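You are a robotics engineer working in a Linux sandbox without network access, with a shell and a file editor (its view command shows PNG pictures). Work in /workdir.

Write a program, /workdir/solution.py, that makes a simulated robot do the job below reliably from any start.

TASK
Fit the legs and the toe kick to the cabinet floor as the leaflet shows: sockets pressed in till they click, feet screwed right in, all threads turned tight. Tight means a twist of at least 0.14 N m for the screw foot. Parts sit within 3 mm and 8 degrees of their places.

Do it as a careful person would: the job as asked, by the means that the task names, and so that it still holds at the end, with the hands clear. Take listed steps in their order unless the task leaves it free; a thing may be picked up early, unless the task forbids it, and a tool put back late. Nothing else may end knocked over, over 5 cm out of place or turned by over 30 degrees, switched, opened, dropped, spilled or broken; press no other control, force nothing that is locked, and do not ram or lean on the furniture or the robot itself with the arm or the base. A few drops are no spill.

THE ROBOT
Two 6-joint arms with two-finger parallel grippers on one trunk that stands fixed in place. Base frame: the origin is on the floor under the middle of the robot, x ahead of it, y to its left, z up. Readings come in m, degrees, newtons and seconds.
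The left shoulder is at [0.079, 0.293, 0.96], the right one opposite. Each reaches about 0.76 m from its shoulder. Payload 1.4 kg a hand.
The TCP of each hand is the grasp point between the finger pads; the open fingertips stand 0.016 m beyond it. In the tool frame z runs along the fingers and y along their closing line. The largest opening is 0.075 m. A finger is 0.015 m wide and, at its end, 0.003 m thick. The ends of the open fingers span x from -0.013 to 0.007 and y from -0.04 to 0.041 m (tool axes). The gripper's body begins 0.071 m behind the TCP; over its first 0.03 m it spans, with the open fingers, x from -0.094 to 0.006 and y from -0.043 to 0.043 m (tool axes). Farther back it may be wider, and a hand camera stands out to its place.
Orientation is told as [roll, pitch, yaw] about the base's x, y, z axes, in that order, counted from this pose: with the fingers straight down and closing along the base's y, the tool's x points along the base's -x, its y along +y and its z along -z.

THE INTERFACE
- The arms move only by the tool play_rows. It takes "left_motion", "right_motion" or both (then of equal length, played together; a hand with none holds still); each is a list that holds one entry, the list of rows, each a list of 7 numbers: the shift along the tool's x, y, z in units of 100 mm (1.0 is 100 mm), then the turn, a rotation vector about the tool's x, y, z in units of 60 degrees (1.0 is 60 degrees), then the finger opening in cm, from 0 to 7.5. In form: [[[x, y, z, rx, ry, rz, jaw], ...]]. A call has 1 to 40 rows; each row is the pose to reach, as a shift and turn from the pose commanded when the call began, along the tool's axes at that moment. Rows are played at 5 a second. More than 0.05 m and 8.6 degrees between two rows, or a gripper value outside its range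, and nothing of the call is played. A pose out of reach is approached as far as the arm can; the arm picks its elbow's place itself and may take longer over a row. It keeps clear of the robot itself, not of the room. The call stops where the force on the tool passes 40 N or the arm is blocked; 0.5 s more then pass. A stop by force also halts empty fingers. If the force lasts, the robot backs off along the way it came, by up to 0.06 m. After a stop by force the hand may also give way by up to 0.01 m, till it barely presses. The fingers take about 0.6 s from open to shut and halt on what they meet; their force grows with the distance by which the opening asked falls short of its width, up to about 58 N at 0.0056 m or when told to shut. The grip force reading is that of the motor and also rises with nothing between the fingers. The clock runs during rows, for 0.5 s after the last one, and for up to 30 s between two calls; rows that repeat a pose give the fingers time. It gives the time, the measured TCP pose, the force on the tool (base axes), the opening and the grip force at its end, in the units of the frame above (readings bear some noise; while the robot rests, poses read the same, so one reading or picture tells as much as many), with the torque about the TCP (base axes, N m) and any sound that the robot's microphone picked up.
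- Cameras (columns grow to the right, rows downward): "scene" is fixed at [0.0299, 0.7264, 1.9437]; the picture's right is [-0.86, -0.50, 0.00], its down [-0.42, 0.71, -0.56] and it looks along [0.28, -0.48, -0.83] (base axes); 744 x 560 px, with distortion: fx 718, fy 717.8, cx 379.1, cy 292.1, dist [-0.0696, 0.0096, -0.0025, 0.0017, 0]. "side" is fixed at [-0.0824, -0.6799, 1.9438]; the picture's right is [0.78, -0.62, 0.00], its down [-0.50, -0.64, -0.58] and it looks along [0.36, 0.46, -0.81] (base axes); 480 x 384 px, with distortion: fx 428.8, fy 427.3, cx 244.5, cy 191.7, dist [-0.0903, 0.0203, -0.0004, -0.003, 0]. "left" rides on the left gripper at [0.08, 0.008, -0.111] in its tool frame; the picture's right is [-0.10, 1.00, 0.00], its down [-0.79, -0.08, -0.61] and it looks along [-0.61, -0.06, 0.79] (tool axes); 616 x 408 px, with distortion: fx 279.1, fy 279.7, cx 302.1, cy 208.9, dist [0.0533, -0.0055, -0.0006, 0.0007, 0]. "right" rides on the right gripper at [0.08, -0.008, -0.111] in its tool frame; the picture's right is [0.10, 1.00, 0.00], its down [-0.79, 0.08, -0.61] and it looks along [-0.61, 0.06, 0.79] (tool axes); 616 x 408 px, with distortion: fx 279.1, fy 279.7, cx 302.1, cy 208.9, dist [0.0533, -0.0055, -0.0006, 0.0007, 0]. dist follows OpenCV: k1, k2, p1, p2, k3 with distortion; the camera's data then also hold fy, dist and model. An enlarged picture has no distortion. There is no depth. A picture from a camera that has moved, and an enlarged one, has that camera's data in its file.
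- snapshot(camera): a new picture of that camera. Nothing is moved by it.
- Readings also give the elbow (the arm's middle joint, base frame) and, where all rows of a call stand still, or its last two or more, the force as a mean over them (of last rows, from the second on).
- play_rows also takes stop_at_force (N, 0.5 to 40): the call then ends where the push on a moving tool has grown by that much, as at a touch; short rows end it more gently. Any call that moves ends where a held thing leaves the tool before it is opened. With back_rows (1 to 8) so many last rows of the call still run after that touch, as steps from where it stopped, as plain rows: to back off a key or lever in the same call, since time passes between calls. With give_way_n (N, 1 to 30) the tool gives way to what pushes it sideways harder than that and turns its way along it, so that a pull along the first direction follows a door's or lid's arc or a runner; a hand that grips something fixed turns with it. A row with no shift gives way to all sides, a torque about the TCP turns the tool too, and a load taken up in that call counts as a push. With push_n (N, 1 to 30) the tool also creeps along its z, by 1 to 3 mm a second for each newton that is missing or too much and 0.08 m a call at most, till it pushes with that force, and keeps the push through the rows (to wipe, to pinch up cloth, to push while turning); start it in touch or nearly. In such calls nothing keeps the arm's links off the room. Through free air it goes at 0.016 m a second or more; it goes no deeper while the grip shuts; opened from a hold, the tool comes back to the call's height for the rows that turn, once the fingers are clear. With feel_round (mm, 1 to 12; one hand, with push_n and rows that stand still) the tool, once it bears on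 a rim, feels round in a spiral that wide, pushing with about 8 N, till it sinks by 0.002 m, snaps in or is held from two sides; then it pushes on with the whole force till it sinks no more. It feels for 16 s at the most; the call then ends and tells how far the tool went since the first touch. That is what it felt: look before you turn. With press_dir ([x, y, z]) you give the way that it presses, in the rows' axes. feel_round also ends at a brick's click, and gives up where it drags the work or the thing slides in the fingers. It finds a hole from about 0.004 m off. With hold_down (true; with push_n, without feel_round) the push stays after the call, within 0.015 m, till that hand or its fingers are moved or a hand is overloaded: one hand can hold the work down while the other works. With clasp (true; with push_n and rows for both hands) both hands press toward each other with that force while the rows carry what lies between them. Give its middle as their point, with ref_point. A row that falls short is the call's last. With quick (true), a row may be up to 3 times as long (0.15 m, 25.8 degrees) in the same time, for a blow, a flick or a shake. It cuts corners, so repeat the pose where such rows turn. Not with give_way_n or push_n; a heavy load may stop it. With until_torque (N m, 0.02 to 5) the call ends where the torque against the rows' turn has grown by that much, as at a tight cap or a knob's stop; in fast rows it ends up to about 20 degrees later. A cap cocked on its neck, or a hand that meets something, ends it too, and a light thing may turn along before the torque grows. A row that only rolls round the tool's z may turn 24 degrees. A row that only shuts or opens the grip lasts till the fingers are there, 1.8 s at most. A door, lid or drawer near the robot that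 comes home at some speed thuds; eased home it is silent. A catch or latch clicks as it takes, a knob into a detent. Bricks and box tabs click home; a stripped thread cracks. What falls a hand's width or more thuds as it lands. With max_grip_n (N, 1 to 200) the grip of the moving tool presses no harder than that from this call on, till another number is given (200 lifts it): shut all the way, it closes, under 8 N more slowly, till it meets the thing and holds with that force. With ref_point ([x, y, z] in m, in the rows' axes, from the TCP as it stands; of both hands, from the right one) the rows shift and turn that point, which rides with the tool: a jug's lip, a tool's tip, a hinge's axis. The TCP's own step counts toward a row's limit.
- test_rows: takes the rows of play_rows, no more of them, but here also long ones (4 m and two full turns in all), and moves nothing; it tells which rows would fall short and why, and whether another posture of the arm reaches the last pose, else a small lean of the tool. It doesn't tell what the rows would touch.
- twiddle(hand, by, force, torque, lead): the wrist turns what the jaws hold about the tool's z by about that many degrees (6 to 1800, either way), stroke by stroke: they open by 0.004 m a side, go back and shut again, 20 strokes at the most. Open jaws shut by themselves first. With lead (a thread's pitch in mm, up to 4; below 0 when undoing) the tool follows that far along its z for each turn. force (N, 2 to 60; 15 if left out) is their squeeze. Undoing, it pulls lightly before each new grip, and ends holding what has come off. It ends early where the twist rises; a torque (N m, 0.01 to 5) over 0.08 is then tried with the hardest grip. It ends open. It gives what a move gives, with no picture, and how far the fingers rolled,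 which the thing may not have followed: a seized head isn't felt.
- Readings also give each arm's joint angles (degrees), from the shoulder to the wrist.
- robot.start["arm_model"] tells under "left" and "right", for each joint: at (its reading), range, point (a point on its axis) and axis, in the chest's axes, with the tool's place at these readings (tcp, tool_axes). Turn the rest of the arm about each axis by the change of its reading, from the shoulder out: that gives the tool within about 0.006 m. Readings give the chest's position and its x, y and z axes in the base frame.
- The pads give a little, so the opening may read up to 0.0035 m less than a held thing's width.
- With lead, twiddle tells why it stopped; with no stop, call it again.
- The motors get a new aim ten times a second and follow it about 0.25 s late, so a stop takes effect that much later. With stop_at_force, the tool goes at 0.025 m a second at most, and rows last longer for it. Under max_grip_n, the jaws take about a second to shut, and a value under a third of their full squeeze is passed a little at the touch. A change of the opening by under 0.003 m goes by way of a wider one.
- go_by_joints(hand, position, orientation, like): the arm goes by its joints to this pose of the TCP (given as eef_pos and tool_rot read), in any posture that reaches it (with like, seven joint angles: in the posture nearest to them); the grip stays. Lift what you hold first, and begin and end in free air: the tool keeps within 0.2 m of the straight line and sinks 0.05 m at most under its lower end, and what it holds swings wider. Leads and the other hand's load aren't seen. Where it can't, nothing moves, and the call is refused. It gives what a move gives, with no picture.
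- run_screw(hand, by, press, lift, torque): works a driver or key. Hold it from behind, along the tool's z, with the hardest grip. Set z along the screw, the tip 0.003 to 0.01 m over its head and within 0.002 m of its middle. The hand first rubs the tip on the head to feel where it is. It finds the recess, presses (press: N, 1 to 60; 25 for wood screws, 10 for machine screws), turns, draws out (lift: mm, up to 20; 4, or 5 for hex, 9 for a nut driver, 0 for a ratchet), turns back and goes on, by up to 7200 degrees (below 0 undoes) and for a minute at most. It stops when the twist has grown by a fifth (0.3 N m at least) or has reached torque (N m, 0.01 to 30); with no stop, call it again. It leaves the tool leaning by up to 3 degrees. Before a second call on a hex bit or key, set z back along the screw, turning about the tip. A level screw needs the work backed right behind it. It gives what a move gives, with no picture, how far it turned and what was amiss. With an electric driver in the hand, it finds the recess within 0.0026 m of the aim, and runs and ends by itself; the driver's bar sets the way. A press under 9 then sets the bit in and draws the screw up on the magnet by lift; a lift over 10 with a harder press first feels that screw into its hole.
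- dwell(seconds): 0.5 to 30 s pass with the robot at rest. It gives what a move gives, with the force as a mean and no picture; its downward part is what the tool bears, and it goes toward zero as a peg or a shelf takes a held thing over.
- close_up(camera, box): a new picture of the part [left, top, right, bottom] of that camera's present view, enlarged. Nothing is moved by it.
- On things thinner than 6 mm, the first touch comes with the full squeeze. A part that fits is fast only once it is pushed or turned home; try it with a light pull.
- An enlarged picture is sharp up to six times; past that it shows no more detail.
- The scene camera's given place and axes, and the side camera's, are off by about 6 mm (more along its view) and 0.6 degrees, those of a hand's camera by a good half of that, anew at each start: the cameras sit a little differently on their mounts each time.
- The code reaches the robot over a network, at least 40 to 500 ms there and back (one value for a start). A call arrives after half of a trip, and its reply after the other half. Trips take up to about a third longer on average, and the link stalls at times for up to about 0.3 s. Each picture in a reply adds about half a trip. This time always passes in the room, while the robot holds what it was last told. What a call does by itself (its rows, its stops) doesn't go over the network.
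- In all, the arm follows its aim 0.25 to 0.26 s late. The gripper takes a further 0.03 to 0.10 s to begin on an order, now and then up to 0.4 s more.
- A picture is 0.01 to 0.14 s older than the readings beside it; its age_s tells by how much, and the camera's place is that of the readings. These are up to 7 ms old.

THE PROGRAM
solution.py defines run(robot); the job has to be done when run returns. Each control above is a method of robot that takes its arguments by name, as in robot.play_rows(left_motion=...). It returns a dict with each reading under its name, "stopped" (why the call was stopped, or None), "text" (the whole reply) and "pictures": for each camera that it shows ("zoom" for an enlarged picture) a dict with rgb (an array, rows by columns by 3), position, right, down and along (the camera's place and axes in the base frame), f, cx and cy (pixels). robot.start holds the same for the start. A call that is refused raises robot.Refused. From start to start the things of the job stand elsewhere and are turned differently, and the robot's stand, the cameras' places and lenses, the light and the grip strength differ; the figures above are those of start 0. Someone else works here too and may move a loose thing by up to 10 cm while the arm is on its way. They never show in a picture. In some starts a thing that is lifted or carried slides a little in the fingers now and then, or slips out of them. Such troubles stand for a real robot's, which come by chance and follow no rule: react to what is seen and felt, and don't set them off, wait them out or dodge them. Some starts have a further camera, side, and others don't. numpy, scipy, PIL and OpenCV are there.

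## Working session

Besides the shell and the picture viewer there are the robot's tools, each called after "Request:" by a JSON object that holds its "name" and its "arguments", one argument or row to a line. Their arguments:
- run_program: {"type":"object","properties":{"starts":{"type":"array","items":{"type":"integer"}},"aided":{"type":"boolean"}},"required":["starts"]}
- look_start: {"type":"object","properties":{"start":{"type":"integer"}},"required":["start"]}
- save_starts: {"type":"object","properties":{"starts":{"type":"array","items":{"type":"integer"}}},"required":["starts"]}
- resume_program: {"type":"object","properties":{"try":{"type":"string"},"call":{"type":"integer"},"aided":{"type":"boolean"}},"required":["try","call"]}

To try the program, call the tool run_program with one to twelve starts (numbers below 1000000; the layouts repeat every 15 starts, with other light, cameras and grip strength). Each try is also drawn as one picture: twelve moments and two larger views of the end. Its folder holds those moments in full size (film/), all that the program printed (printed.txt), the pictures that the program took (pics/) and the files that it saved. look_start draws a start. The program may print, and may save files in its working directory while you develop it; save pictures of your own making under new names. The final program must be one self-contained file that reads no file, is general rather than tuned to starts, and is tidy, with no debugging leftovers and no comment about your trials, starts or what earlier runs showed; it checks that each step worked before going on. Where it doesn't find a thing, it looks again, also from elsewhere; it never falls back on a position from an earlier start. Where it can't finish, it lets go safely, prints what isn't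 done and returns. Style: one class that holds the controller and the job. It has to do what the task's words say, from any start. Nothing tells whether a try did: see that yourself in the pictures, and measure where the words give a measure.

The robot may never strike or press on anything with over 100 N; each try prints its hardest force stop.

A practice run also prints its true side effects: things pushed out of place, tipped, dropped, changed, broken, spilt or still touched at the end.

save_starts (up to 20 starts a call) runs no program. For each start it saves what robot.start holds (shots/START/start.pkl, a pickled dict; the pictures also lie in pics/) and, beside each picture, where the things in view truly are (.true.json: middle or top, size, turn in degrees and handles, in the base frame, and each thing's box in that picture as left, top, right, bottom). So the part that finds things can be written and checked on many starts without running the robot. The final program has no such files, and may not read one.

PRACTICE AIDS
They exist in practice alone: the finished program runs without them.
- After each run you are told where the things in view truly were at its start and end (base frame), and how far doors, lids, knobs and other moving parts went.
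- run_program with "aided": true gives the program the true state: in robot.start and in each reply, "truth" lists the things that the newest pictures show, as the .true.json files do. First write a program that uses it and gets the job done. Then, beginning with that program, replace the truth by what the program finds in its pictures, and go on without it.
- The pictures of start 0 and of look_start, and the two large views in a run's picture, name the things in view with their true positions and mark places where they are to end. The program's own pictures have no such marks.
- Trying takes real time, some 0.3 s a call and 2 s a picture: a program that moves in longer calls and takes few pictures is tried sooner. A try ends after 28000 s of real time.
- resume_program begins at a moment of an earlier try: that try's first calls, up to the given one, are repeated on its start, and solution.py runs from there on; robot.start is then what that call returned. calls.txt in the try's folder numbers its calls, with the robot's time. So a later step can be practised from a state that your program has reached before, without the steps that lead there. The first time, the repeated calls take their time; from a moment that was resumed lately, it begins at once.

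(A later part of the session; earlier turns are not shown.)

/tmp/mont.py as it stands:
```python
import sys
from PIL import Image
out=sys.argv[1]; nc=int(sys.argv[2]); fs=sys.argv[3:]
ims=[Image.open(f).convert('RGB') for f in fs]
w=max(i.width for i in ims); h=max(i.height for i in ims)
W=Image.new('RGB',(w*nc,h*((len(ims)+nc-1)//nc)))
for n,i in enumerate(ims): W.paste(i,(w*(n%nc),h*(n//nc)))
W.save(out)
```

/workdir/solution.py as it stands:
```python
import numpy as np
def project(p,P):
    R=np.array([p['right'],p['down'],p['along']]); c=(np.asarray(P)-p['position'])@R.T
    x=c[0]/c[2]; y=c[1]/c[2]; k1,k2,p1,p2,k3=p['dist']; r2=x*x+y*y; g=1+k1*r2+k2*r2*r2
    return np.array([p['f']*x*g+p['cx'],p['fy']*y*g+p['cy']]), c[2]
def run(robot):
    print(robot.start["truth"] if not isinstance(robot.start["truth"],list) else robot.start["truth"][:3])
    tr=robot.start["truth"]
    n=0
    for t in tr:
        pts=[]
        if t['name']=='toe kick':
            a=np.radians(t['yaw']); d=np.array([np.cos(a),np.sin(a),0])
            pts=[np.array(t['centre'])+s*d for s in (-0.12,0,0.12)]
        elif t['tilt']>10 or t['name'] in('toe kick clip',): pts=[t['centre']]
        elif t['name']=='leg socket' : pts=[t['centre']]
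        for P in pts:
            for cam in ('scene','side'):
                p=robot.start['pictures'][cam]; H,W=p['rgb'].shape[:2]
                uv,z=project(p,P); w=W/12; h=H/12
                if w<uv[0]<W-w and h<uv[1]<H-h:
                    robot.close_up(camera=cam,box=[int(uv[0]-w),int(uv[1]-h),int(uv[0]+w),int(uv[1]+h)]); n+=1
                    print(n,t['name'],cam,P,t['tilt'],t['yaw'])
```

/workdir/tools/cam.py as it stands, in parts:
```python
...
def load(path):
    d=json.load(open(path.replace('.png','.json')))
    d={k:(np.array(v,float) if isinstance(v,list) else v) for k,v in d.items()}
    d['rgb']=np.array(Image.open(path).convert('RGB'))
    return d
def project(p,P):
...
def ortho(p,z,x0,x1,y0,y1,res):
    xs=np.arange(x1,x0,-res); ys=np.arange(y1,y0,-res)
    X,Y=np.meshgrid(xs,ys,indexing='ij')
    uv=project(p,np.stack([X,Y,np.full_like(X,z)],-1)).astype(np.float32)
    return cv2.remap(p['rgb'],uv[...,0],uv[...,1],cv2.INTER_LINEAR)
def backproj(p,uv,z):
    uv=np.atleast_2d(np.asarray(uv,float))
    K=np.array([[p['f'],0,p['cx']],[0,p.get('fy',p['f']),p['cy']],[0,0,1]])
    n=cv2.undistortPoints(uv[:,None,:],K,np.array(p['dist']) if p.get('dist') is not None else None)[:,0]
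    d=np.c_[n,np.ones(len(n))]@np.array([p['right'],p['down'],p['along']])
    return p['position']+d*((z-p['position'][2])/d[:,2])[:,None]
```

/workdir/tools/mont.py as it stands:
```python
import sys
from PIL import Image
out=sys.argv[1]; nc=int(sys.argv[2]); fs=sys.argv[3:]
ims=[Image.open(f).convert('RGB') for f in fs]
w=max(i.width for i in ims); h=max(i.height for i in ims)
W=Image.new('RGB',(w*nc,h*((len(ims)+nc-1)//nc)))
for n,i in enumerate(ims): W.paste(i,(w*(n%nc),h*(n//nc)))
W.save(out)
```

View /tmp/a.png

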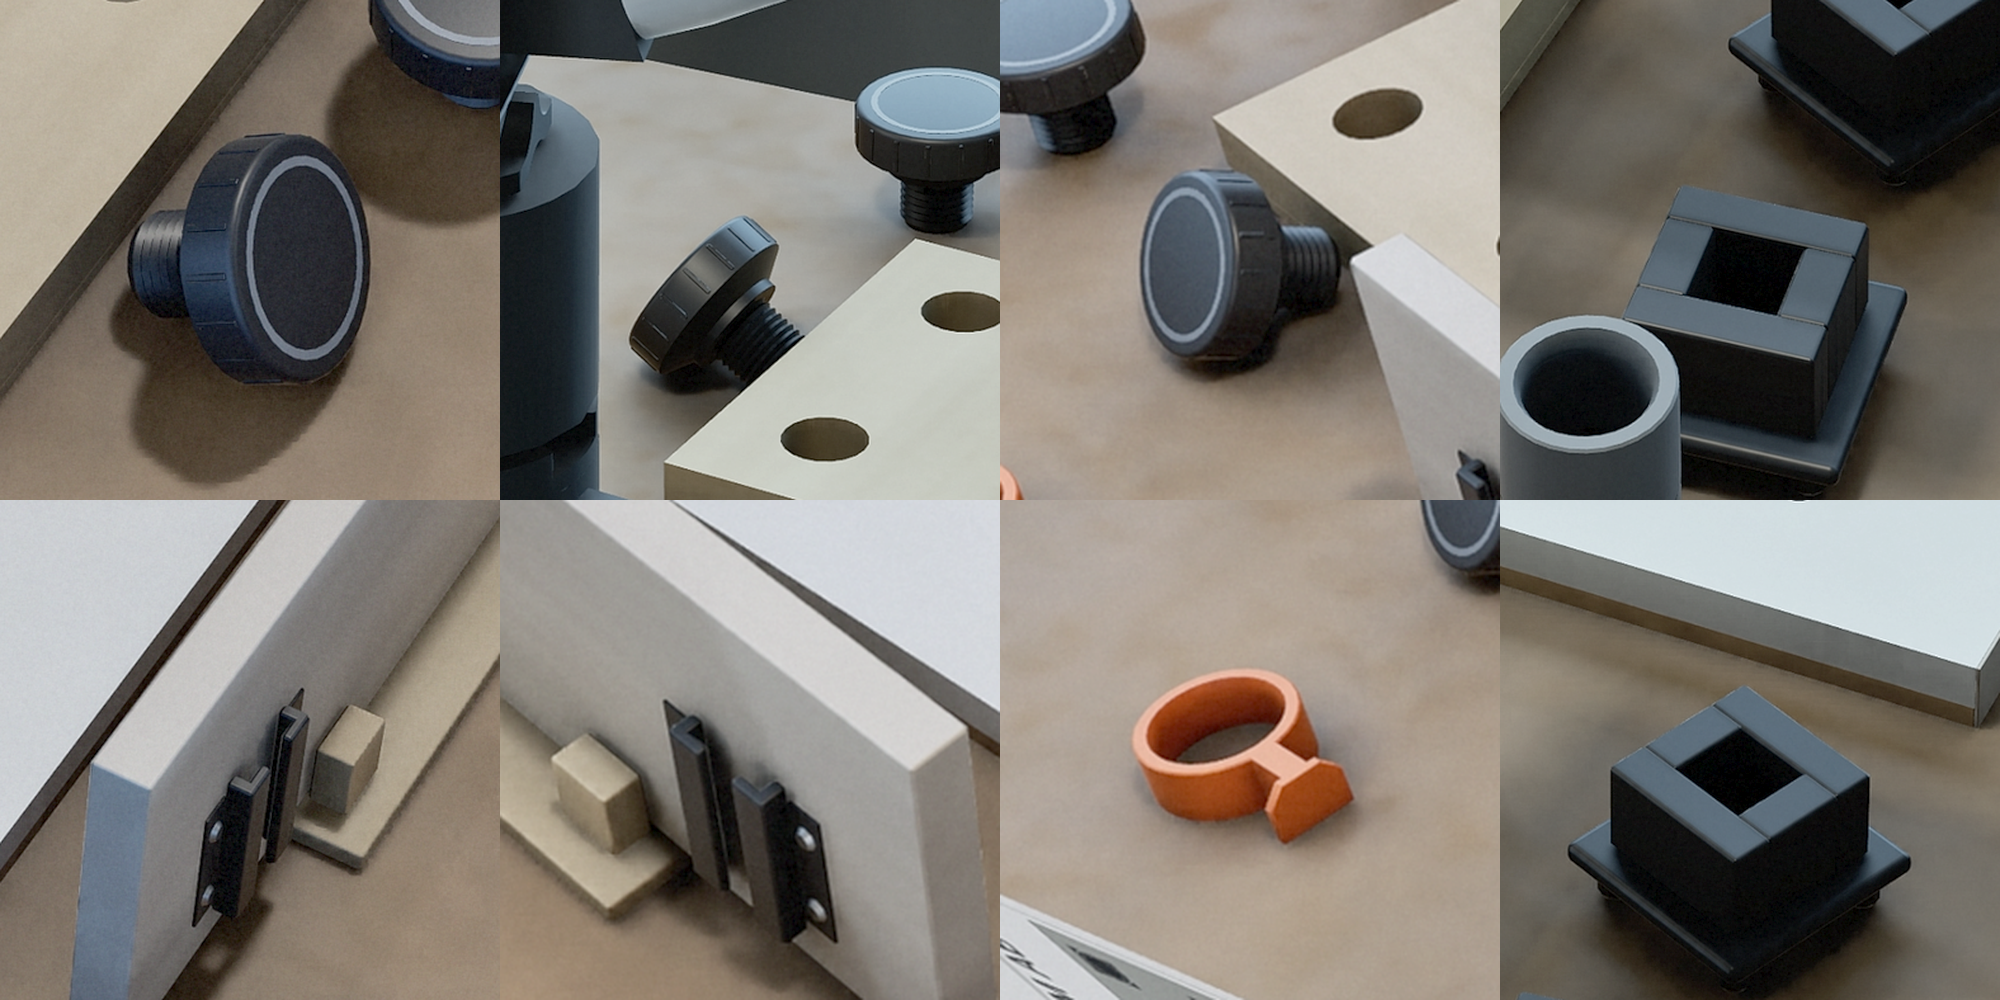

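```bash
cd /workdir; python3 - <<'EOF'
import sys; sys.path.insert(0,'tools')
from cam import *
import pickle
from scipy import ndimage as ni
np.set_printoptions(precision=4,suppress=True,linewidth=200)
res=0.001
for i,c in [(3,'scene'),(10,'scene'),(13,'scene'),(4,'scene'),(7,'scene'),(9,'side'),(6,'side')]:
    s=pickle.load(open(f'shots/{i}/start.pkl','rb'))
    im=ortho(s['pictures'][c],0.758,0.1,0.7,-0.6,0.35,res)
    g=im.astype(np.float32).mean(2)
    bg=cv2.morphologyEx(g,cv2.MORPH_CLOSE,cv2.getStructuringElement(cv2.MORPH_ELLIPSE,(17,17)))
    d=(bg-g)/bg
    m=(d>0.3)&(bg>130)
    lab,n=ni.label(m); pts=[]
    for k,sl in enumerate(ni.find_objects(lab)):
        h=sl[0].stop-sl[0].start; w=sl[1].stop-sl[1].start
        if 5<=h<=12 and 5<=w<=12 and (lab[sl]==k+1).sum()>0.6*h*w:
            cy,cx=ni.center_of_mass(d[sl]*(lab[sl]==k+1)); pts.append((0.7-(sl[0].start+cy)*res,0.35-(sl[1].start+cx)*res))
    pts=np.array(sorted(pts)); print(i,len(pts)); print(pts.T)
    if i==10: Image.fromarray(im).save('/tmp/a.png')
EOF
```

```text
3 16
[[ 0.3059  0.3059  0.3062  0.3065  0.3438  0.3439  0.3439  0.344   0.4551  0.4551  0.4553  0.4555  0.4929  0.493   0.4933  0.4934]
 [-0.1547 -0.1168  0.1228  0.0849 -0.1546  0.1226 -0.117   0.0848 -0.1168 -0.1549  0.0848  0.1226 -0.117  -0.1549  0.0845  0.1225]]
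10 15
[[ 0.2613  0.2617  0.2628  0.2629  0.2996  0.3005  0.3009  0.4107  0.4108  0.4117  0.4119  0.4488  0.4495  0.45    0.6839]
 [ 0.0749  0.1133 -0.1263 -0.1639  0.1133 -0.1639 -0.126   0.114   0.0761 -0.1255 -0.1632  0.1143 -0.1252 -0.1633 -0.2329]]
13 16
[[ 0.289   0.2892  0.2904  0.2904  0.3275  0.3277  0.3289  0.329   0.4408  0.441   0.4421  0.4424  0.4794  0.4795  0.4807  0.4812]
 [ 0.0798  0.1177 -0.1241 -0.1625  0.1176  0.0792 -0.1243 -0.1626  0.1175  0.0789 -0.1244 -0.1626  0.0786  0.117  -0.1245 -0.1625]]
4 13
[[ 0.3896  0.3899  0.428   0.4282  0.4288  0.5411  0.5414  0.5417  0.5419  0.5795  0.5797  0.5801  0.5801]
 [ 0.0803  0.0416  0.0419  0.0806 -0.1639  0.0804  0.042  -0.1637 -0.2025  0.0804  0.0418 -0.2026 -0.1638]]
7 14
[[ 0.2194  0.2724  0.2992  0.2992  0.3262  0.3356  0.3622  0.3622  0.3892  0.4419  0.4685  0.4685  0.4954  0.698 ]
 [-0.3955 -0.5038 -0.4766 -0.5309 -0.5042 -0.2253 -0.1983 -0.2533 -0.2259 -0.3341 -0.3074 -0.3616 -0.3343 -0.5651]]
9 3
[[ 0.3468  0.4969  0.5351]
 [-0.2116 -0.1735 -0.2117]]
6 15
[[ 0.3069  0.3074  0.3075  0.3444  0.3444  0.3452  0.3455  0.4561  0.4561  0.4567  0.457   0.4942  0.4942  0.4945  0.4949]
 [ 0.1292 -0.1089 -0.0719  0.1674  0.1301 -0.0711 -0.1091  0.1305  0.168  -0.1093 -0.0714  0.1311  0.1682 -0.0713 -0.1086]]<stdin>:12: RuntimeWarning: invalid value encountered in divide
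```

```bash
cd /workdir; mkdir -p dev; cat > dev/base0.py <<'EOF'
import numpy as np, pickle, time
from scipy.spatial.transform import Rotation as Rot
np.set_printoptions(precision=4,suppress=True,linewidth=200)
R0=np.diag([-1.,1,-1])
def T(R,p):
    M=np.eye(4); M[:3,:3]=R; M[:3,3]=p; return M
def pose(p,rpy): return T(Rot.from_euler('xyz',rpy,degrees=True).as_matrix()@R0,p)
def rpy(M): return Rot.from_matrix(M[:3,:3]@R0).as_euler('xyz',degrees=True)
def rv(R): return Rot.from_matrix(R).as_rotvec()
def ex(v): return Rot.from_rotvec(v).as_matrix()
inv=np.linalg.inv
class Bot:
    def __init__(s,robot):
        s.r=robot; s.last=robot.start; s.log=[]
        s.cmd={h:s.meas(h) for h in('left','right')}; s.jaw={'left':7.5,'right':7.5}
    def meas(s,h): return pose(s.last[h+'_eef_pos'],s.last[h+'_tool_rot'])
    def rec(s,r,tag):
        s.last=r
        s.log.append(dict(tag=tag,cmd={k:v.copy() for k,v in s.cmd.items()},**{k:v for k,v in r.items() if k!='pictures'}))
    def joints(s,h,M):
        r=s.r.go_by_joints(hand=h,position=[float(x) for x in M[:3,3]],orientation=[float(x) for x in rpy(M)])
        s.cmd[h]=M.copy(); s.rec(r,'joints'); return r
    def path(s,h,Ms,tag='',jaws=None,**kw):
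        rows=[]
        for i,M in enumerate(Ms):
            D=inv(s.cmd[h])@M
            rows.append([*map(float,D[:3,3]*10),*map(float,np.degrees(rv(D[:3,:3]))/60),float(s.jaw[h] if jaws is None else jaws[i])])
        r=s.r.play_rows(**{h+'_motion':[rows]},**kw)
        s.cmd[h]=Ms[-1].copy(); s.jaw[h]=rows[-1][6]; s.rec(r,tag); return r
    def line(s,h,M,step=0.04,astep=7,hold=1,tag='',**kw):
        A=s.cmd[h]; w=rv(A[:3,:3].T@M[:3,:3]); d=M[:3,3]-A[:3,3]
        n=int(max(1,np.ceil(np.linalg.norm(d)/step),np.ceil(np.degrees(np.linalg.norm(w))/astep)))
        Ms=[T(A[:3,:3]@ex(w*k/n),A[:3,3]+d*k/n) for k in range(1,n+1)]+[M]*hold
        while len(Ms)>40: s.path(h,Ms[:40]); Ms=Ms[40:]
        return s.path(h,Ms,tag,**kw)
    def err(s,h):
        A=s.cmd[h];B=s.meas(h)
        return np.r_[(B[:3,3]-A[:3,3])*1000,np.degrees(rv(B[:3,:3]@A[:3,:3].T))].round(1)
    def save(s): pickle.dump(dict(log=s.log,model=s.r.start['arm_model']),open('log.pkl','wb'))
EOF
cat > dev/e1.py <<'EOF'
def run(robot):
    b=Bot(robot); t0=time.time()
    rng=np.random.default_rng(1)
    for h,sg in (('left',1),('right',-1)):
        o='right' if h=='left' else 'left'
        b.joints(o,pose([0.25,-sg*0.5,0.96],[0,0,-sg*30]))
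        b.joints(h,pose([0.3,sg*0.2,0.95],[0,0,0]))
        print(b.err(h))
        for k in range(12):
            yaw=[0,-30,-60,-80,-40,0,30,10,-20,-20,-20,-20][k]*sg
            tl=[0,0,0,0,0,0,0,0,20,35,-10,0][k]
            c=np.array([0.37,-0.02,0])+rng.uniform(-0.03,0.03,3)+[0,sg*0.05,0]
            c[2]=rng.uniform(0.88,0.95)
            c[:2]-=0.08*np.array([np.cos(np.radians(yaw)),np.sin(np.radians(yaw))])
            r=b.line(h,pose(c,[0,-tl,yaw]),tag='view')
            print(h,k,b.err(h),r['stopped'],r[h+'_force'],r['time_s'],list(r['pictures']),round(time.time()-t0,1))
            if k==0: print(r['text'])
            if h not in r['pictures']: r=robot.snapshot(camera=h)
            b.log[-1]['pic']=r['pictures'][h]
        b.line(h,pose([0.3,sg*0.2,0.95],[0,0,0]))
        # small steps
        for ax in range(3):
            for d in [1,1,1,1,1,1,1,1,-1,-1,-1,-1,-1,-1,-1,-1]:
                if h=='right': break
                M=b.cmd[h].copy(); M[ax,3]+=d*0.002
                b.line(h,M,tag='small'); print(ax,d,b.err(h),b.last[h+'_force'])
    b.save()
EOF
cat dev/base0.py dev/e1.py > solution.py
```

```text
(no output)
```

Request:
{"name": "run_program", "arguments": {
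  "starts": [3]
}}

```text
start 3: the program ran to its end; ended at 96 s after 102 calls; force stops 0; side effects: none; picture: runs/005_start3/film.png
truly, at the start (base frame, m): leg tube middle [0.688, 0.192, 0.757], turned -117.0 degrees; leg tube middle [0.663, 0.142, 0.785], turned 146.0 degrees; leg tube middle [0.516, 0.421, 0.785], turned -70.0 degrees; leg tube middle [0.565, 0.246, 0.757], turned 120.0 degrees; toe kick clip middle [0.583, -0.291, 0.749], turned -165.0 degrees; toe kick clip middle [0.615, -0.394, 0.749], turned 148.0 degrees; toe kick middle [0.579, -0.02, 0.796], turned -90.0 degrees; leg socket middle [0.304, -0.248, 0.758], turned 86.0 degrees; screw foot middle [0.398, -0.264, 0.767], turned -85.0 degrees; leg socket middle [0.255, 0.25, 0.758], turned 41.0 degrees; screw foot middle [0.246, -0.452, 0.761], turned 72.0 degrees; leg socket middle [0.3, -0.329, 0.758], turned -124.0 degrees; screw foot middle [0.488, -0.256, 0.767], turned -85.0 degrees; leg socket middle [0.389, 0.412, 0.758], turned 126.0 degrees; screw foot middle [0.467, -0.454, 0.761], turned 0.0 degrees; holder block middle [0.433, 0.262, 0.752], turned -87.0 degrees
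truly, at the end (base frame, m): leg tube middle [0.688, 0.192, 0.757], turned -117.0 degrees; leg tube middle [0.663, 0.142, 0.785], turned 146.0 degrees; leg tube middle [0.516, 0.421, 0.785], turned -70.0 degrees; leg tube middle [0.565, 0.246, 0.757], turned 120.0 degrees; toe kick clip middle [0.583, -0.291, 0.749], turned -165.0 degrees; toe kick clip middle [0.615, -0.394, 0.749], turned 148.0 degrees; toe kick middle [0.579, -0.02, 0.796], turned -90.0 degrees; leg socket middle [0.304, -0.248, 0.758], turned 86.0 degrees; screw foot middle [0.398, -0.264, 0.767], turned -85.0 degrees; leg socket middle [0.255, 0.25, 0.758], turned 41.0 degrees; screw foot middle [0.246, -0.452, 0.761], turned 72.0 degrees; leg socket middle [0.3, -0.329, 0.758], turned -124.0 degrees; screw foot middle [0.488, -0.256, 0.767], turned -85.0 degrees; leg socket middle [0.389, 0.412, 0.758], turned 126.0 degrees; screw foot middle [0.467, -0.454, 0.761], turned 0.0 degrees; blue lead middle [0.309, 0.58, 0.743]
 -0.1]
2 1 [ 1.2  1.   0.3  0.  -0.4  0.1] [-1.6, 1.2, -1.6]
2 1 [ 0.   0.5 -0.6  0.  -0.3  0.1] [-1.3, 0.1, 0.0]
2 1 [ 1.1  0.1  0.1  0.  -0.3  0.1] [-1.7, 0.9, -2.0]
2 1 [ 0.8  0.5 -0.9  0.  -0.2  0.1] [-0.1, 0.5, -0.4]
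2 1 [ 0.5  0.2 -1.1  0.  -0.1  0.1] [0.0, 1.2, -1.1]
2 1 [ 0.5  0.5 -1.1  0.  -0.2  0.1] [-0.8, -0.4, -0.4]
2 1 [ 0.1  0.5 -1.7  0.1  0.   0.1] [1.5, -0.1, -1.0]
2 -1 [ 0.5  0.7  0.   0.1 -0.1  0.2] [0.3, 0.5, 0.3]
2 -1 [ 0.6  0.6  1.1  0.  -0.1  0.2] [0.2, -0.3, 0.4]
2 -1 [ 0.3  1.2  0.5  0.1 -0.1  0.2] [-0.5, -1.1, 0.8]
2 -1 [-0.2  1.5  0.2  0.1  0.   0.2] [0.0, -0.5, 0.8]
2 -1 [ 0.6  1.3  1.5  0.  -0.2  0.2] [0.5, -0.1, -0.4]
2 -1 [ 0.3  1.   1.5  0.  -0.2  0.2] [0.3, 0.3, 0.8]
2 -1 [ 0.2  1.2  1.3  0.  -0.2  0.2] [-0.2, 0.3, 0.7]
2 -1 [ 0.8  0.6  2.2  0.  -0.3  0.2] [-0.9, -0.5, 0.3]
[ 2.1  1.5 -0.8  0.6 -0.1  0.3]
right 0 [-1.6  0.7  1.1  0.8  0.6  0.1] None [-0.6, -2.4, -0.4] 75.2 [] 88.9
time_s: 75.2
left_eef_pos: [0.2501, 0.5019, 0.9591]
left_tool_rot: [0.5, 0.0, 30.1]
left_force: [0.8, 0.8, -0.2]
left_torque: [0.07, 0.07, -0.01]
left_finger_gap: 0.075
left_finger_force: 0.0
left_joint angles: [-44.2, 10.4, 0.0, 98.0, 71.5, 90.5, -14.1]
left_elbow: [0.1081, 0.3469, 1.22]
right_eef_pos: [0.2673, -0.0501, 0.9362]
right_tool_rot: [0.8, 0.6, 0.1]
right_force: [-0.6, -2.4, -0.4]
right_torque: [0.09, 0.04, 0.03]
right_finger_gap: 0.075
right_finger_force: 0.0
right_joint angles: [44.4, 18.6, 0.0, 93.0, 68.3, 89.0, 44.3]
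right_elbow: [0.1341, -0.227, 1.2099]
right joints allow a turn about the tool's z of: [70.0, -170.0]
chest position: [-0.0001, -0.0, 0.96]
chest axes: [[1.0, 0.0, 0.0], [0.0, 1.0, 0.0], [0.0, 0.0, 1.0]]
right 1 [0.4 0.7 0.9 0.2 0.1 0.1] None [-0.8, 0.0, 1.3] 77.0 [] 91.7
right 2 [-0.   1.7 -1.1  0.3 -0.5 -0.1] None [-1.3, -0.8, -0.2] 78.9 [] 94.0
right 3 [ 3.6  2.6 -0.9  0.1 -0.4 -0.3] None [2.7, 1.5, 0.1] 80.3 [] 96.5
right 4 [-1.4 -1.5  0.5  0.1 -0.2  0.2] None [-1.3, -1.1, -0.7] 82.4 [] 98.8
right 5 [-0.6 -1.4  0.   0.2 -0.1  0. ] None [-1.6, -0.5, 0.0] 84.4 [] 101.0
right 6 [-2.4 -0.5  0.4 -0.   0.1  0.2] None [0.6, 0.8, 0.7] 86.3 [] 103.6
right 7 [-0.4 -1.2 -3.2 -0.2  0.1 -0.6] None [0.5, -0.7, 0.1] 87.7 [] 105.4
right 8 [-1.3  1.4 -2.1  0.2  0.5  0.1] None [0.7, 1.5, 0.4] 89.8 [] 107.6
right 9 [-0.5  1.6 -1.3 -0.1  0.6  0.2] None [1.1, 0.8, -0.4] 91.3 [] 110.6
right 10 [ 0.2 -0.2 -0.1 -0.1 -0.3  0.1] None [-2.2, -1.4, -1.2] 93.6 [] 112.9
right 11 [ 0.2  2.1 -0.4  0.2  0.5  0.1] None [0.2, 0.5, -0.1] 94.8 [] 114.6
```

```bash
cd /workdir; ls runs/005_start3; grep -E "^(left [0-9]|[01] -?1 )" runs/005_start3/printed.txt | cut -c1-110; python3 tools/mont.py /tmp/a.png 3 $(ls runs/005_start3/pics/*_left.png | sed -n '2p;4p;10p;11p') $(ls runs/005_start3/pics/*_right.png | sed -n '2p;5p')
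```

```text
calls.txt
film
film.png
log.pkl
pics
printed.txt
solution.py
left 0 [ 1.5  0.9  0.8 -0.6 -0.1 -0.2] None [-2.0, 1.5, -0.5] 3.5 [] 3.8
left 1 [ 0.8  1.8  1.9 -0.1  0.   0.3] None [-0.1, 0.3, 0.5] 5.4 [] 6.5
left 2 [-0.6  0.3  0.6 -0.3 -0.3 -0.1] None [-1.0, 1.3, -0.1] 7.2 [] 10.2
left 3 [-3.7  1.  -1.5  0.5  0.7  0. ] None [-4.1, 2.8, -1.5] 8.8 [] 13.0
left 4 [ 0.8  2.2 -1.   0.1  0.2  0. ] None [4.1, -2.7, 0.4] 10.9 [] 16.1
left 5 [ 2.6 -0.1 -1.  -0.4 -0.2 -0.1] None [-1.6, 2.2, -1.2] 12.9 [] 20.5
left 6 [-0.6 -0.7  2.4 -0.   0.1 -0.5] None [-1.4, 0.6, 0.3] 14.8 [] 23.7
left 7 [-0.3 -0.7 -2.2  0.4  0.5  0.4] None [1.8, -1.2, 0.2] 16.2 [] 26.4
left 8 [-1.6 -0.9 -1.5  0.3  0.4 -0.1] None [-1.3, 0.5, 0.0] 18.2 [] 30.4
left 9 [ 0.5 -1.1 -0.7  0.2  0.1  0. ] None [1.8, -3.2, -0.9] 19.7 [] 33.8
left 10 [-1.1  0.4  1.1 -0.1 -0.7 -0.2] None [-1.0, 0.8, -1.0] 21.9 [] 37.7
left 11 [-1.4  0.7 -2.8  0.3  0.8  0.1] None [-0.1, 0.6, -1.0] 23.2 [] 40.8
0 1 [-1.6  0.7 -1.3  0.2  0.1  0.1] [-0.4, -0.2, -1.4]
0 1 [-0.9  0.6  0.1  0.  -0.3  0.2] [-1.9, -0.3, -1.3]
0 1 [-0.9  0.2 -0.3  0.  -0.3  0.2] [-0.9, 0.0, -0.9]
0 1 [-0.2  0.7 -0.3  0.  -0.3  0.2] [-1.9, 0.6, -0.2]
0 1 [ 0.   0.3 -0.5  0.  -0.4  0.2] [-2.4, 0.3, -0.1]
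0 1 [-0.3 -0.4 -0.6  0.  -0.5  0.2] [-1.1, 0.4, -0.6]
0 1 [-0.4 -0.2  0.2  0.  -0.4  0.2] [-3.8, 0.6, -1.4]
0 1 [ 0.7 -0.3  0.   0.  -0.4  0.2] [-1.7, -0.1, -0.8]
0 -1 [ 2.1 -0.4 -0.1  0.  -0.3  0.1] [0.7, -0.1, 0.9]
0 -1 [ 1.4  0.1 -0.6  0.1 -0.1  0.1] [1.4, -0.5, 0.8]
0 -1 [ 1.2  0.3 -0.6  0.1  0.   0.1] [0.8, -0.5, 0.1]
0 -1 [ 1.6  0.4 -0.6  0.1  0.   0.1] [0.9, 0.1, 0.9]
0 -1 [-0.2  1.7 -1.1  0.2  0.3  0.1] [-0.3, 0.6, -1.1]
0 -1 [ 1.5  1.2 -0.9  0.2  0.2  0.1] [0.3, 0.5, -0.5]
0 -1 [1.8 1.5 0.4 0.1 0.  0.1] [0.8, -0.6, 0.9]
0 -1 [ 0.9  2.  -0.5  0.2  0.3  0.1] [1.1, 0.4, 0.7]
1 1 [ 0.3  0.9 -0.6  0.2  0.2  0.2] [1.0, -0.1, 0.9]
1 1 [ 0.4 -0.4 -1.1  0.2  0.2  0.2] [1.8, -0.4, 0.8]
1 1 [ 0.6 -1.2  0.1  0.2  0.1  0.2] [-0.9, -0.4, 0.1]
1 1 [-0.1 -0.9 -0.7  0.2  0.2  0.2] [2.0, -0.7, 1.2]
1 1 [-0.2 -0.  -1.4  0.2  0.2  0.2] [1.6, 0.3, 0.3]
1 1 [-0.5  0.2 -1.8  0.2  0.3  0.2] [1.1, -1.5, 0.5]
1 1 [-0.6 -0.7 -1.8  0.2  0.3  0.2] [0.9, -0.6, 0.5]
1 1 [-0.1 -0.4 -1.5  0.2  0.2  0.2] [1.1, -1.1, -0.2]
1 -1 [-0.4  0.8 -1.7  0.2  0.2  0.1] [1.0, 0.0, 0.5]
1 -1 [-0.8  1.8 -1.6  0.2  0.3  0.1] [-0.3, -0.3, -1.6]
1 -1 [-0.9  2.5 -1.5  0.2  0.3  0.1] [-2.8, 2.6, -2.3]
1 -1 [-1.1  2.4 -1.4  0.2  0.2  0.1] [-0.7, 0.3, -1.2]
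1 -1 [-0.3  1.4 -0.6  0.1 -0.1  0.1] [-0.6, 1.4, -0.9]
1 -1 [-0.2  1.4  0.6  0.  -0.3  0.1] [-1.4, 0.9, -0.7]
1 -1 [-0.3  2.6  0.7  0.  -0.3  0. ] [-1.1, 0.4, -0.5]
1 -1 [-0.4  2.2  0.3  0.  -0.3  0.1] [-0.3, 1.5, -2.2]
```

View /tmp/a.png

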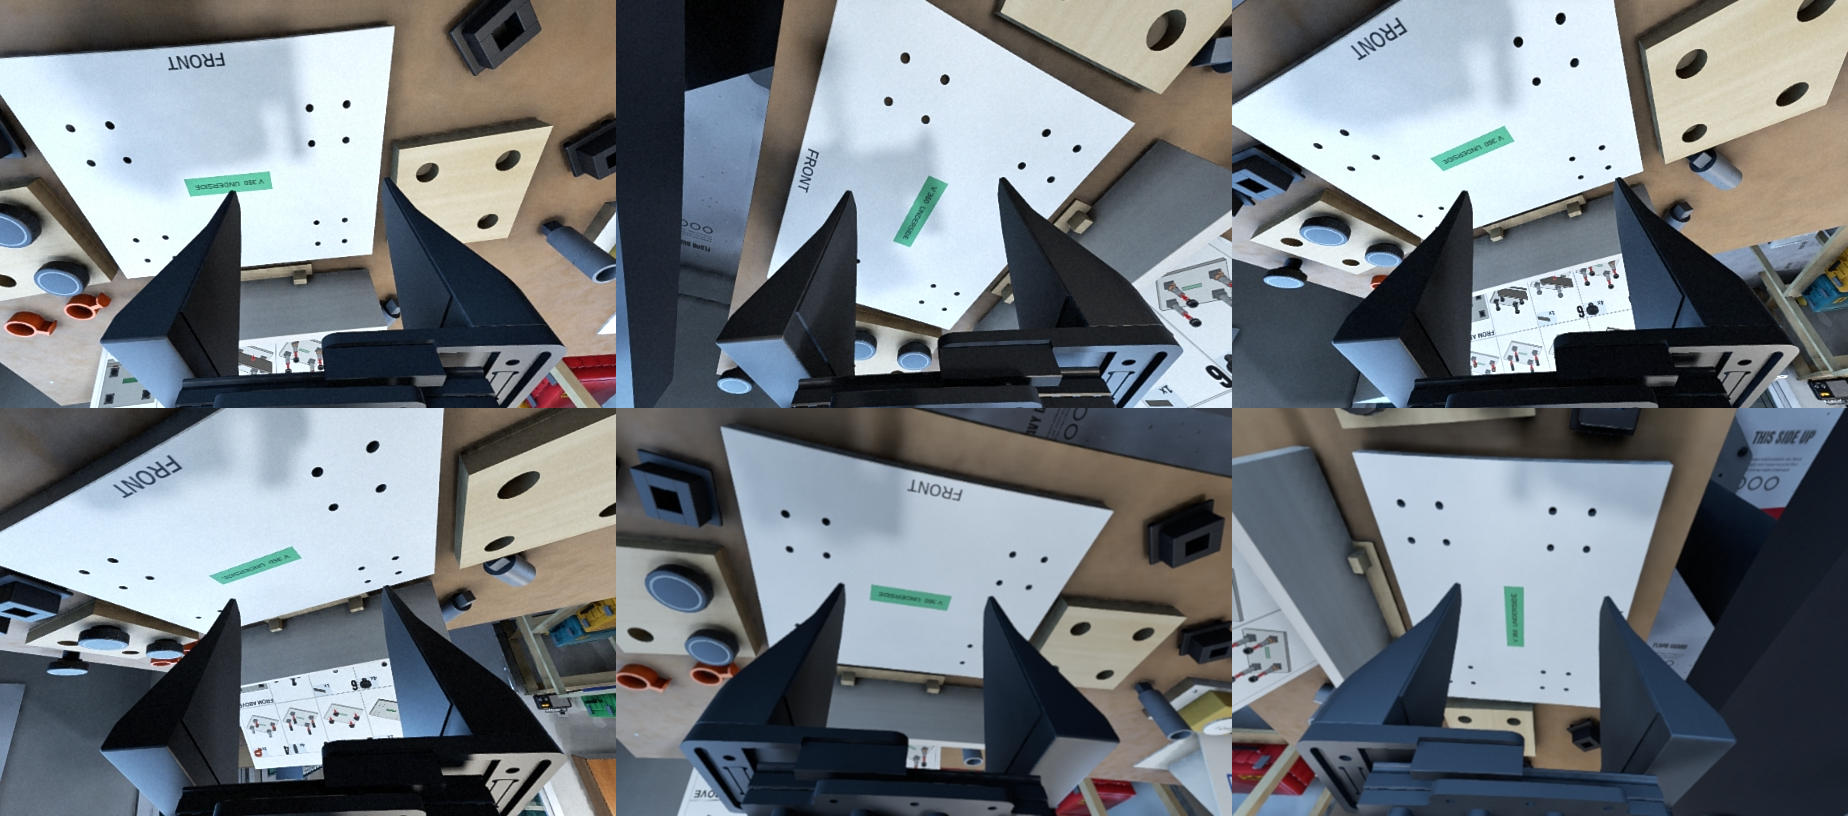

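```bash
cd /workdir; cat > /tmp/pnp.py <<'EOF'
import sys; sys.path.insert(0,'tools'); sys.path.insert(0,'dev')
from cam import *
from base0 import *
from scipy import ndimage as ni
from scipy.optimize import least_squares
def blobs(rgb):
    g=rgb.astype(np.float32).mean(2)
    bg=cv2.morphologyEx(g,cv2.MORPH_CLOSE,cv2.getStructuringElement(cv2.MORPH_ELLIPSE,(21,21)))
    d=(bg-g)/(bg+1); lab,n=ni.label((d>0.3)&(bg>110)); pts=[]
    for k,sl in enumerate(ni.find_objects(lab)):
        h=sl[0].stop-sl[0].start; w=sl[1].stop-sl[1].start
        if 2<=h<=17 and 3<=w<=17 and (lab[sl]==k+1).sum()>0.55*h*w:
            s2=tuple(slice(max(a.start-2,0),a.stop+2) for a in sl)
            wt=np.clip(d[s2]-0.08,0,0.5)
            cy,cx=ni.center_of_mass(wt); pts.append((s2[1].start+cx,s2[0].start+cy))
    return np.array(pts)
def camT(p): return T(np.array([p['right'],p['down'],p['along']]).T,p['position'])
def setcam(p,M): return dict(p,right=M[:3,0],down=M[:3,1],along=M[:3,2],position=M[:3,3])
def run(fn,cx,cy):
    L=pickle.load(open(fn,'rb'))
    H=np.array([(cx+a+c,cy+b+d,0.758) for a in(-.075,.075) for b in(-.12,.12) for c in(-.019,.019) for d in(-.019,.019)])
    out=[]
    for e in L['log']:
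        if 'pic' not in e: continue
        p=e['pic']; h='left' if np.linalg.norm(p['position']-e['left_eef_pos'])<0.16 else 'right'
        B=blobs(p['rgb']); C=camT(p)
        W=backproj(p,B,0.758)
        best=None
        for i in range(len(W)):
            for j in range(16):
                d=H[j]-W[i]
                if np.linalg.norm(d)>0.05: continue
                D=np.linalg.norm((W+d)[:,None]-H[None],axis=2); sc=np.clip(1-D.min(0)/0.016,0,1).sum()
                if best is None or sc>best[0]: best=(sc,D)
        D=best[1]; hi=np.where(D.min(0)<0.016)[0]; bi=D.argmin(0)[hi]
        for it in range(3):
            f=lambda x:(project(setcam(p,C@T(ex(x[:3]),x[3:])),H[hi])-B[bi]).ravel()
            s=least_squares(f,np.zeros(6),loss='soft_l1',f_scale=0.5); C2=C@T(ex(s.x[:3]),s.x[3:])
            D=np.linalg.norm(B[:,None]-project(setcam(p,C2),H)[None],axis=2); 
            if it<2: hi=np.where(D.min(0)<3)[0]; bi=D.argmin(0)[hi]
        M=pose(e[h+'_eef_pos'],e[h+'_tool_rot']); Mt=C2@inv(C)@M; E=inv(M)@Mt
        print(h,len(hi),'rms %.2f'%np.sqrt(np.mean(s.fun**2)),'tool',(E[:3,3]*1000).round(1),np.degrees(rv(E[:3,:3])).round(2),'base',((Mt-M)[:3,3]*1000).round(1),np.array(e[h+'_joint angles']).round(0))
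        out.append((h,e,M,Mt,C,C2,H[hi],B[bi]))
    return L,out
if __name__=='__main__': run('runs/005_start3/log.pkl',0.40,-0.02)
EOF
cp /tmp/pnp.py tools/pnp.py; python3 tools/pnp.py
```

```text
left 16 rms 0.14 tool [-5.9  6.   9.3] [-3.98  2.21 -1.42] base [ 6.   5.9 -9.3] [41. 21.  0. 87. 71. 90. 41.]
left 5 rms 0.59 tool [-0.2 36.1  1.7] [6.83 4.8  0.9 ] base [18.  31.3 -1.7] [43. 23.  0. 93. 64. 90. 14.]
left 9 rms 0.91 tool [21.9 22.1 -0.3] [ 4.67 -0.13 -0.19] base [ 8.3 30.   0.1] [ 42.  28.   0.  83.  68.  90. -18.]
left 16 rms 0.15 tool [9.4 4.  6.6] [ 1.2   4.39 -1.27] base [ 2.2 10.  -6.6] [ 37.  22.   0.  94.  65.  90. -43.]
left 10 rms 0.45 tool [ 3.3 10.3  8.3] [-2.13  4.38 -1.5 ] base [ 4.1 10.1 -8.3] [44. 22.  0. 97. 61. 90.  4.]
left 15 rms 0.04 tool [-6.4  6.6 10.4] [-4.21  1.92 -1.38] base [  6.5   6.5 -10.5] [44. 30.  0. 74. 76. 90. 44.]
left 14 rms 0.07 tool [-9.1  1.5 11.7] [-4.54 -0.03 -1.17] base [  7.2   5.8 -11.8] [42. 33.  0. 80. 67. 90. 72.]
left 16 rms 0.05 tool [-8.9  6.1 10.6] [-4.47  1.35 -1.5 ] base [  7.5   7.6 -10.6] [ 44.  22.   0. 100.  59.  90.  55.]
left 7 rms 0.69 tool [ -6.6  28.3 -10.8] [ 2.64  7.13 -0.84] base [12.2 25.7 12.5] [ 44.   6.   0. 107.  50.  98.  23.]
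left 2 rms 0.00 tool [ 15.6  18.3 -13.4] [-1.3  -0.34  1.84] base [-13.   24.2   2.1] [ 56.  -3.   0. 133.  20. 110.  30.]
left 12 rms 0.06 tool [-2.3  6.8  5.3] [-3.1   3.42 -1.51] base [ 3.7  5.9 -5.6] [39. 32.  0. 84. 72. 87. 18.]
left 10 rms 0.04 tool [-1.5  8.5  9.1] [-3.14  3.4  -1.42] base [ 4.2  7.5 -9.1] [41. 28.  0. 81. 72. 90. 21.]
right 2 rms 0.00 tool [-23.4  17.1   3.9] [-1.39 -0.38  2.09] base [23.3 17.2 -3.9] [44. 19.  0. 93. 68. 89. 44.]
right 2 rms 0.00 tool [-21.2   5.2   6.6] [-1.24 -0.88  3.01] base [15.7 15.1 -6.6] [ 41.  20.   0. 103.  57.  90.  11.]
right 14 rms 0.25 tool [-7.1  2.4  2.5] [ 2.61 -2.68 -5.8 ] base [ 1.5  7.4 -2.4] [ 35.  25.   0.  89.  65.  90. -25.]
right 3 rms 0.00 tool [-4.  43.9 41.2] [19.8  -8.84  2.34] base [-42.2  11.9 -41.5] [ 30.  15.   0.  99.  66.  90. -50.]
right 2 rms 0.00 tool [-33.3  -1.   14.9] [ 0.05 -0.36  0.39] base [ 26.1  20.7 -14.8] [33. 20.  0. 94. 66. 90. -8.]
right 2 rms 0.00 tool [-32.2  16.1  13. ] [-0.52 -0.26  0.34] base [ 32.2  16.1 -12.8] [41. 27.  0. 87. 66. 90. 41.]
right 16 rms 0.04 tool [9.2 6.2 3.2] [-2.55 -2.55 -5.75] base [-4.9  9.9 -3.2] [39. 28.  0. 92. 60. 90. 69.]
right 2 rms 0.00 tool [-21.7  14.6   1.1] [-1.04 -0.3   2.46] base [24.  10.4 -1.2] [42. 26.  0. 82. 72. 90. 53.]
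right 2 rms 0.00 tool [-10.5  -0.5   8.8] [ 0.06 -0.66  3.14] base [12.2  4.  -4.8] [ 38.   3.   0. 122.  37.  96.  17.]
right 4 rms 0.62 tool [ 5.4 14.3 27.3] [  3.49 -10.79  -1.88] base [  5.3  17.3 -25.5] [ 38.  -7.   0. 136.  18. 100.  15.]
right 2 rms 0.00 tool [-17.7   7.5   5.7] [ 0.16  0.07 -0.62] base [12.9 12.6 -8.6] [36. 26.  0. 95. 68. 88. 16.]
right 2 rms 0.00 tool [-16.4   9.8   7.3] [-1.24 -0.57  2.94] base [12.  14.8 -7.3] [ 35.  15.   0. 104.  61.  90.  15.]
```

```bash
cd /workdir; cat > tools/pnp2.py <<'EOF'
import sys; sys.path.insert(0,'tools'); sys.path.insert(0,'dev')
from pnp import *
import itertools
def solve(p,H,M):
    B=blobs(p['rgb']); C=camT(p)
    if len(B)<6: return None
    # hypotheses: rotations about the TCP
    g=np.radians([-6,-3,0,3,6]); cands=[]
    for w in itertools.product(g,g,g):
        E=M@T(ex(np.array(w)),[0,0,0])@inv(M); C1=E@C
        W=backproj(setcam(p,C1),B,0.758)[:,:2]
        d=(H[None,:,:2]-W[:,None]).reshape(-1,2); d=d[np.linalg.norm(d,axis=1)<0.03]
        if not len(d): continue
        sc=np.clip(1-np.linalg.norm(d[:,None]-d[None],axis=2)/0.008,0,1).sum(1); k=sc.argmax()
        C1=C1.copy(); C1[:2,3]+=d[k]; cands.append((sc[k],C1))
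    cands.sort(key=lambda a:-a[0]); best=None
    for _,C2 in cands[:4]:
        for th in (8,4,2,1):
            D=np.linalg.norm(B[:,None]-project(setcam(p,C2),H)[None],axis=2); hi=np.where(D.min(0)<th)[0]; bi=D.argmin(0)[hi]
            if len(hi)<5: break
            f=lambda x:(project(setcam(p,C2@T(ex(x[:3]),x[3:])),H[hi])-B[bi]).ravel()
            s=least_squares(f,np.zeros(6),loss='soft_l1',f_scale=0.5); C2=C2@T(ex(s.x[:3]),s.x[3:])
        else:
            if best is None or len(hi)>len(best[1]): best=(C2,H[hi],B[bi],np.sqrt(np.mean(s.fun**2)))
    return best
def run(fn,cx,cy,verbose=True):
    L=pickle.load(open(fn,'rb'))
    H=np.array([(cx+a+c,cy+b+d,0.758) for a in(-.075,.075) for b in(-.12,.12) for c in(-.019,.019) for d in(-.019,.019)])
    out=[]
    for e in L['log']:
        if 'pic' not in e: continue
        p=e['pic']; h='left' if np.linalg.norm(p['position']-e['left_eef_pos'])<0.16 else 'right'
        M=pose(e[h+'_eef_pos'],e[h+'_tool_rot']); C=camT(p)
        r=solve(p,H,M)
        if r is None or len(r[1])<7: continue
        C2,Hh,Bb,rms=r; Mt=C2@inv(C)@M; E=inv(M)@Mt
        if verbose: print(h,len(Hh),'rms %.2f'%rms,'tool',(E[:3,3]*1000).round(1),np.degrees(rv(E[:3,:3])).round(2),'base',((Mt-M)[:3,3]*1000).round(1),np.array(e[h+'_joint angles']).round(0))
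        out.append(dict(h=h,e={k:v for k,v in e.items() if k!='pic'},p={k:v for k,v in p.items() if k!='rgb'},M=M,Mt=Mt,C=C,C2=C2,H=Hh,B=Bb))
    return L['model'],out
if __name__=='__main__':
    r=run(sys.argv[1]+'/log.pkl',float(sys.argv[2]),float(sys.argv[3]),len(sys.argv)<5); pickle.dump(r,open(sys.argv[1]+'/pnp.pkl','wb'))
EOF
python3 tools/pnp2.py runs/005_start3 0.40 -0.02
```

```text
left 16 rms 0.14 tool [-5.9  6.   9.3] [-3.98  2.21 -1.42] base [ 6.   5.9 -9.3] [41. 21.  0. 87. 71. 90. 41.]
left 12 rms 0.09 tool [0.5 9.9 8.1] [-2.95  3.91 -1.47] base [ 4.5  8.9 -8.1] [43. 23.  0. 93. 64. 90. 14.]
left 13 rms 0.09 tool [6.7 7.2 7.4] [-0.67  4.72 -1.17] base [ 2.9  9.4 -7.4] [ 42.  28.   0.  83.  68.  90. -18.]
left 16 rms 0.15 tool [9.4 4.  6.6] [ 1.2   4.39 -1.27] base [ 2.2 10.  -6.6] [ 37.  22.   0.  94.  65.  90. -43.]
left 8 rms 0.04 tool [ 3.3 10.2  8.1] [-2.18  4.41 -1.52] base [ 4.   9.9 -8.1] [44. 22.  0. 97. 61. 90.  4.]
left 15 rms 0.04 tool [-6.4  6.6 10.4] [-4.21  1.92 -1.38] base [  6.5   6.5 -10.5] [44. 30.  0. 74. 76. 90. 44.]
left 14 rms 0.07 tool [-9.1  1.5 11.7] [-4.54 -0.03 -1.17] base [  7.2   5.8 -11.8] [42. 33.  0. 80. 67. 90. 72.]
left 16 rms 0.05 tool [-8.9  6.1 10.6] [-4.47  1.35 -1.5 ] base [  7.5   7.6 -10.6] [ 44.  22.   0. 100.  59.  90.  55.]
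left 14 rms 0.04 tool [ 2.5  8.2 13.5] [-3.3   3.6  -0.43] base [  4.8   7.  -13.5] [ 44.   6.   0. 107.  50.  98.  23.]
left 13 rms 0.05 tool [ 3.9 12.7 18.1] [-3.67  3.18  0.4 ] base [ 11.    9.5 -17. ] [ 56.  -3.   0. 133.  20. 110.  30.]
left 12 rms 0.06 tool [-2.3  6.8  5.3] [-3.1   3.42 -1.51] base [ 3.7  5.9 -5.6] [39. 32.  0. 84. 72. 87. 18.]
left 10 rms 0.04 tool [-1.5  8.5  9.1] [-3.14  3.4  -1.42] base [ 4.2  7.5 -9.1] [41. 28.  0. 81. 72. 90. 21.]
right 11 rms 0.16 tool [4.4 9.1 4.8] [-1.44 -3.39 -5.74] base [-4.5  9.1 -4.7] [44. 19.  0. 93. 68. 89. 44.]
right 14 rms 0.17 tool [-2.5  7.5  4.1] [ 0.85 -3.65 -5.71] base [-1.6  7.7 -4.1] [ 41.  20.   0. 103.  57.  90.  11.]
right 13 rms 0.17 tool [-7.1  2.5  2.6] [ 2.64 -2.7  -5.78] base [ 1.4  7.4 -2.5] [ 35.  25.   0.  89.  65.  90. -25.]
right 14 rms 0.04 tool [-8.3 -1.7  1.5] [ 3.58 -1.52 -5.75] base [ 3.2  7.9 -1.5] [ 30.  15.   0.  99.  66.  90. -50.]
right 14 rms 0.06 tool [-4.3  3.7  3.3] [ 1.79 -3.44 -5.49] base [ 0.9  5.6 -3.2] [33. 20.  0. 94. 66. 90. -8.]
right 11 rms 0.11 tool [2.6 7.9 4.1] [-1.09 -3.57 -5.54] base [-2.6  7.9 -4.1] [41. 27.  0. 87. 66. 90. 41.]
right 16 rms 0.04 tool [9.2 6.2 3.2] [-2.55 -2.55 -5.75] base [-4.9  9.9 -3.2] [39. 28.  0. 92. 60. 90. 69.]
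right 10 rms 0.05 tool [5.1 8.3 4.1] [-1.78 -3.27 -5.45] base [-3.5  9.1 -4.1] [42. 26.  0. 82. 72. 90. 53.]
right 12 rms 0.07 tool [-0.9  7.9  0.4] [ 0.09 -3.68 -5.67] base [-1.8  7.8 -0. ] [ 38.   3.   0. 122.  37.  96.  17.]
right 13 rms 0.07 tool [-2.2  7.1 -2.3] [ 0.08 -3.66 -5.52] base [-2.   6.9  3.1] [ 38.  -7.   0. 136.  18. 100.  15.]
right 9 rms 0.05 tool [-2.6  7.   6. ] [ 0.39 -4.17 -5.74] base [-0.9  7.1 -6.4] [36. 26.  0. 95. 68. 88. 16.]
right 13 rms 0.14 tool [-0.7  7.9  3.6] [ 0.48 -3.75 -5.7 ] base [-2.   7.7 -3.5] [ 35.  15.   0. 104.  61.  90.  15.]
```

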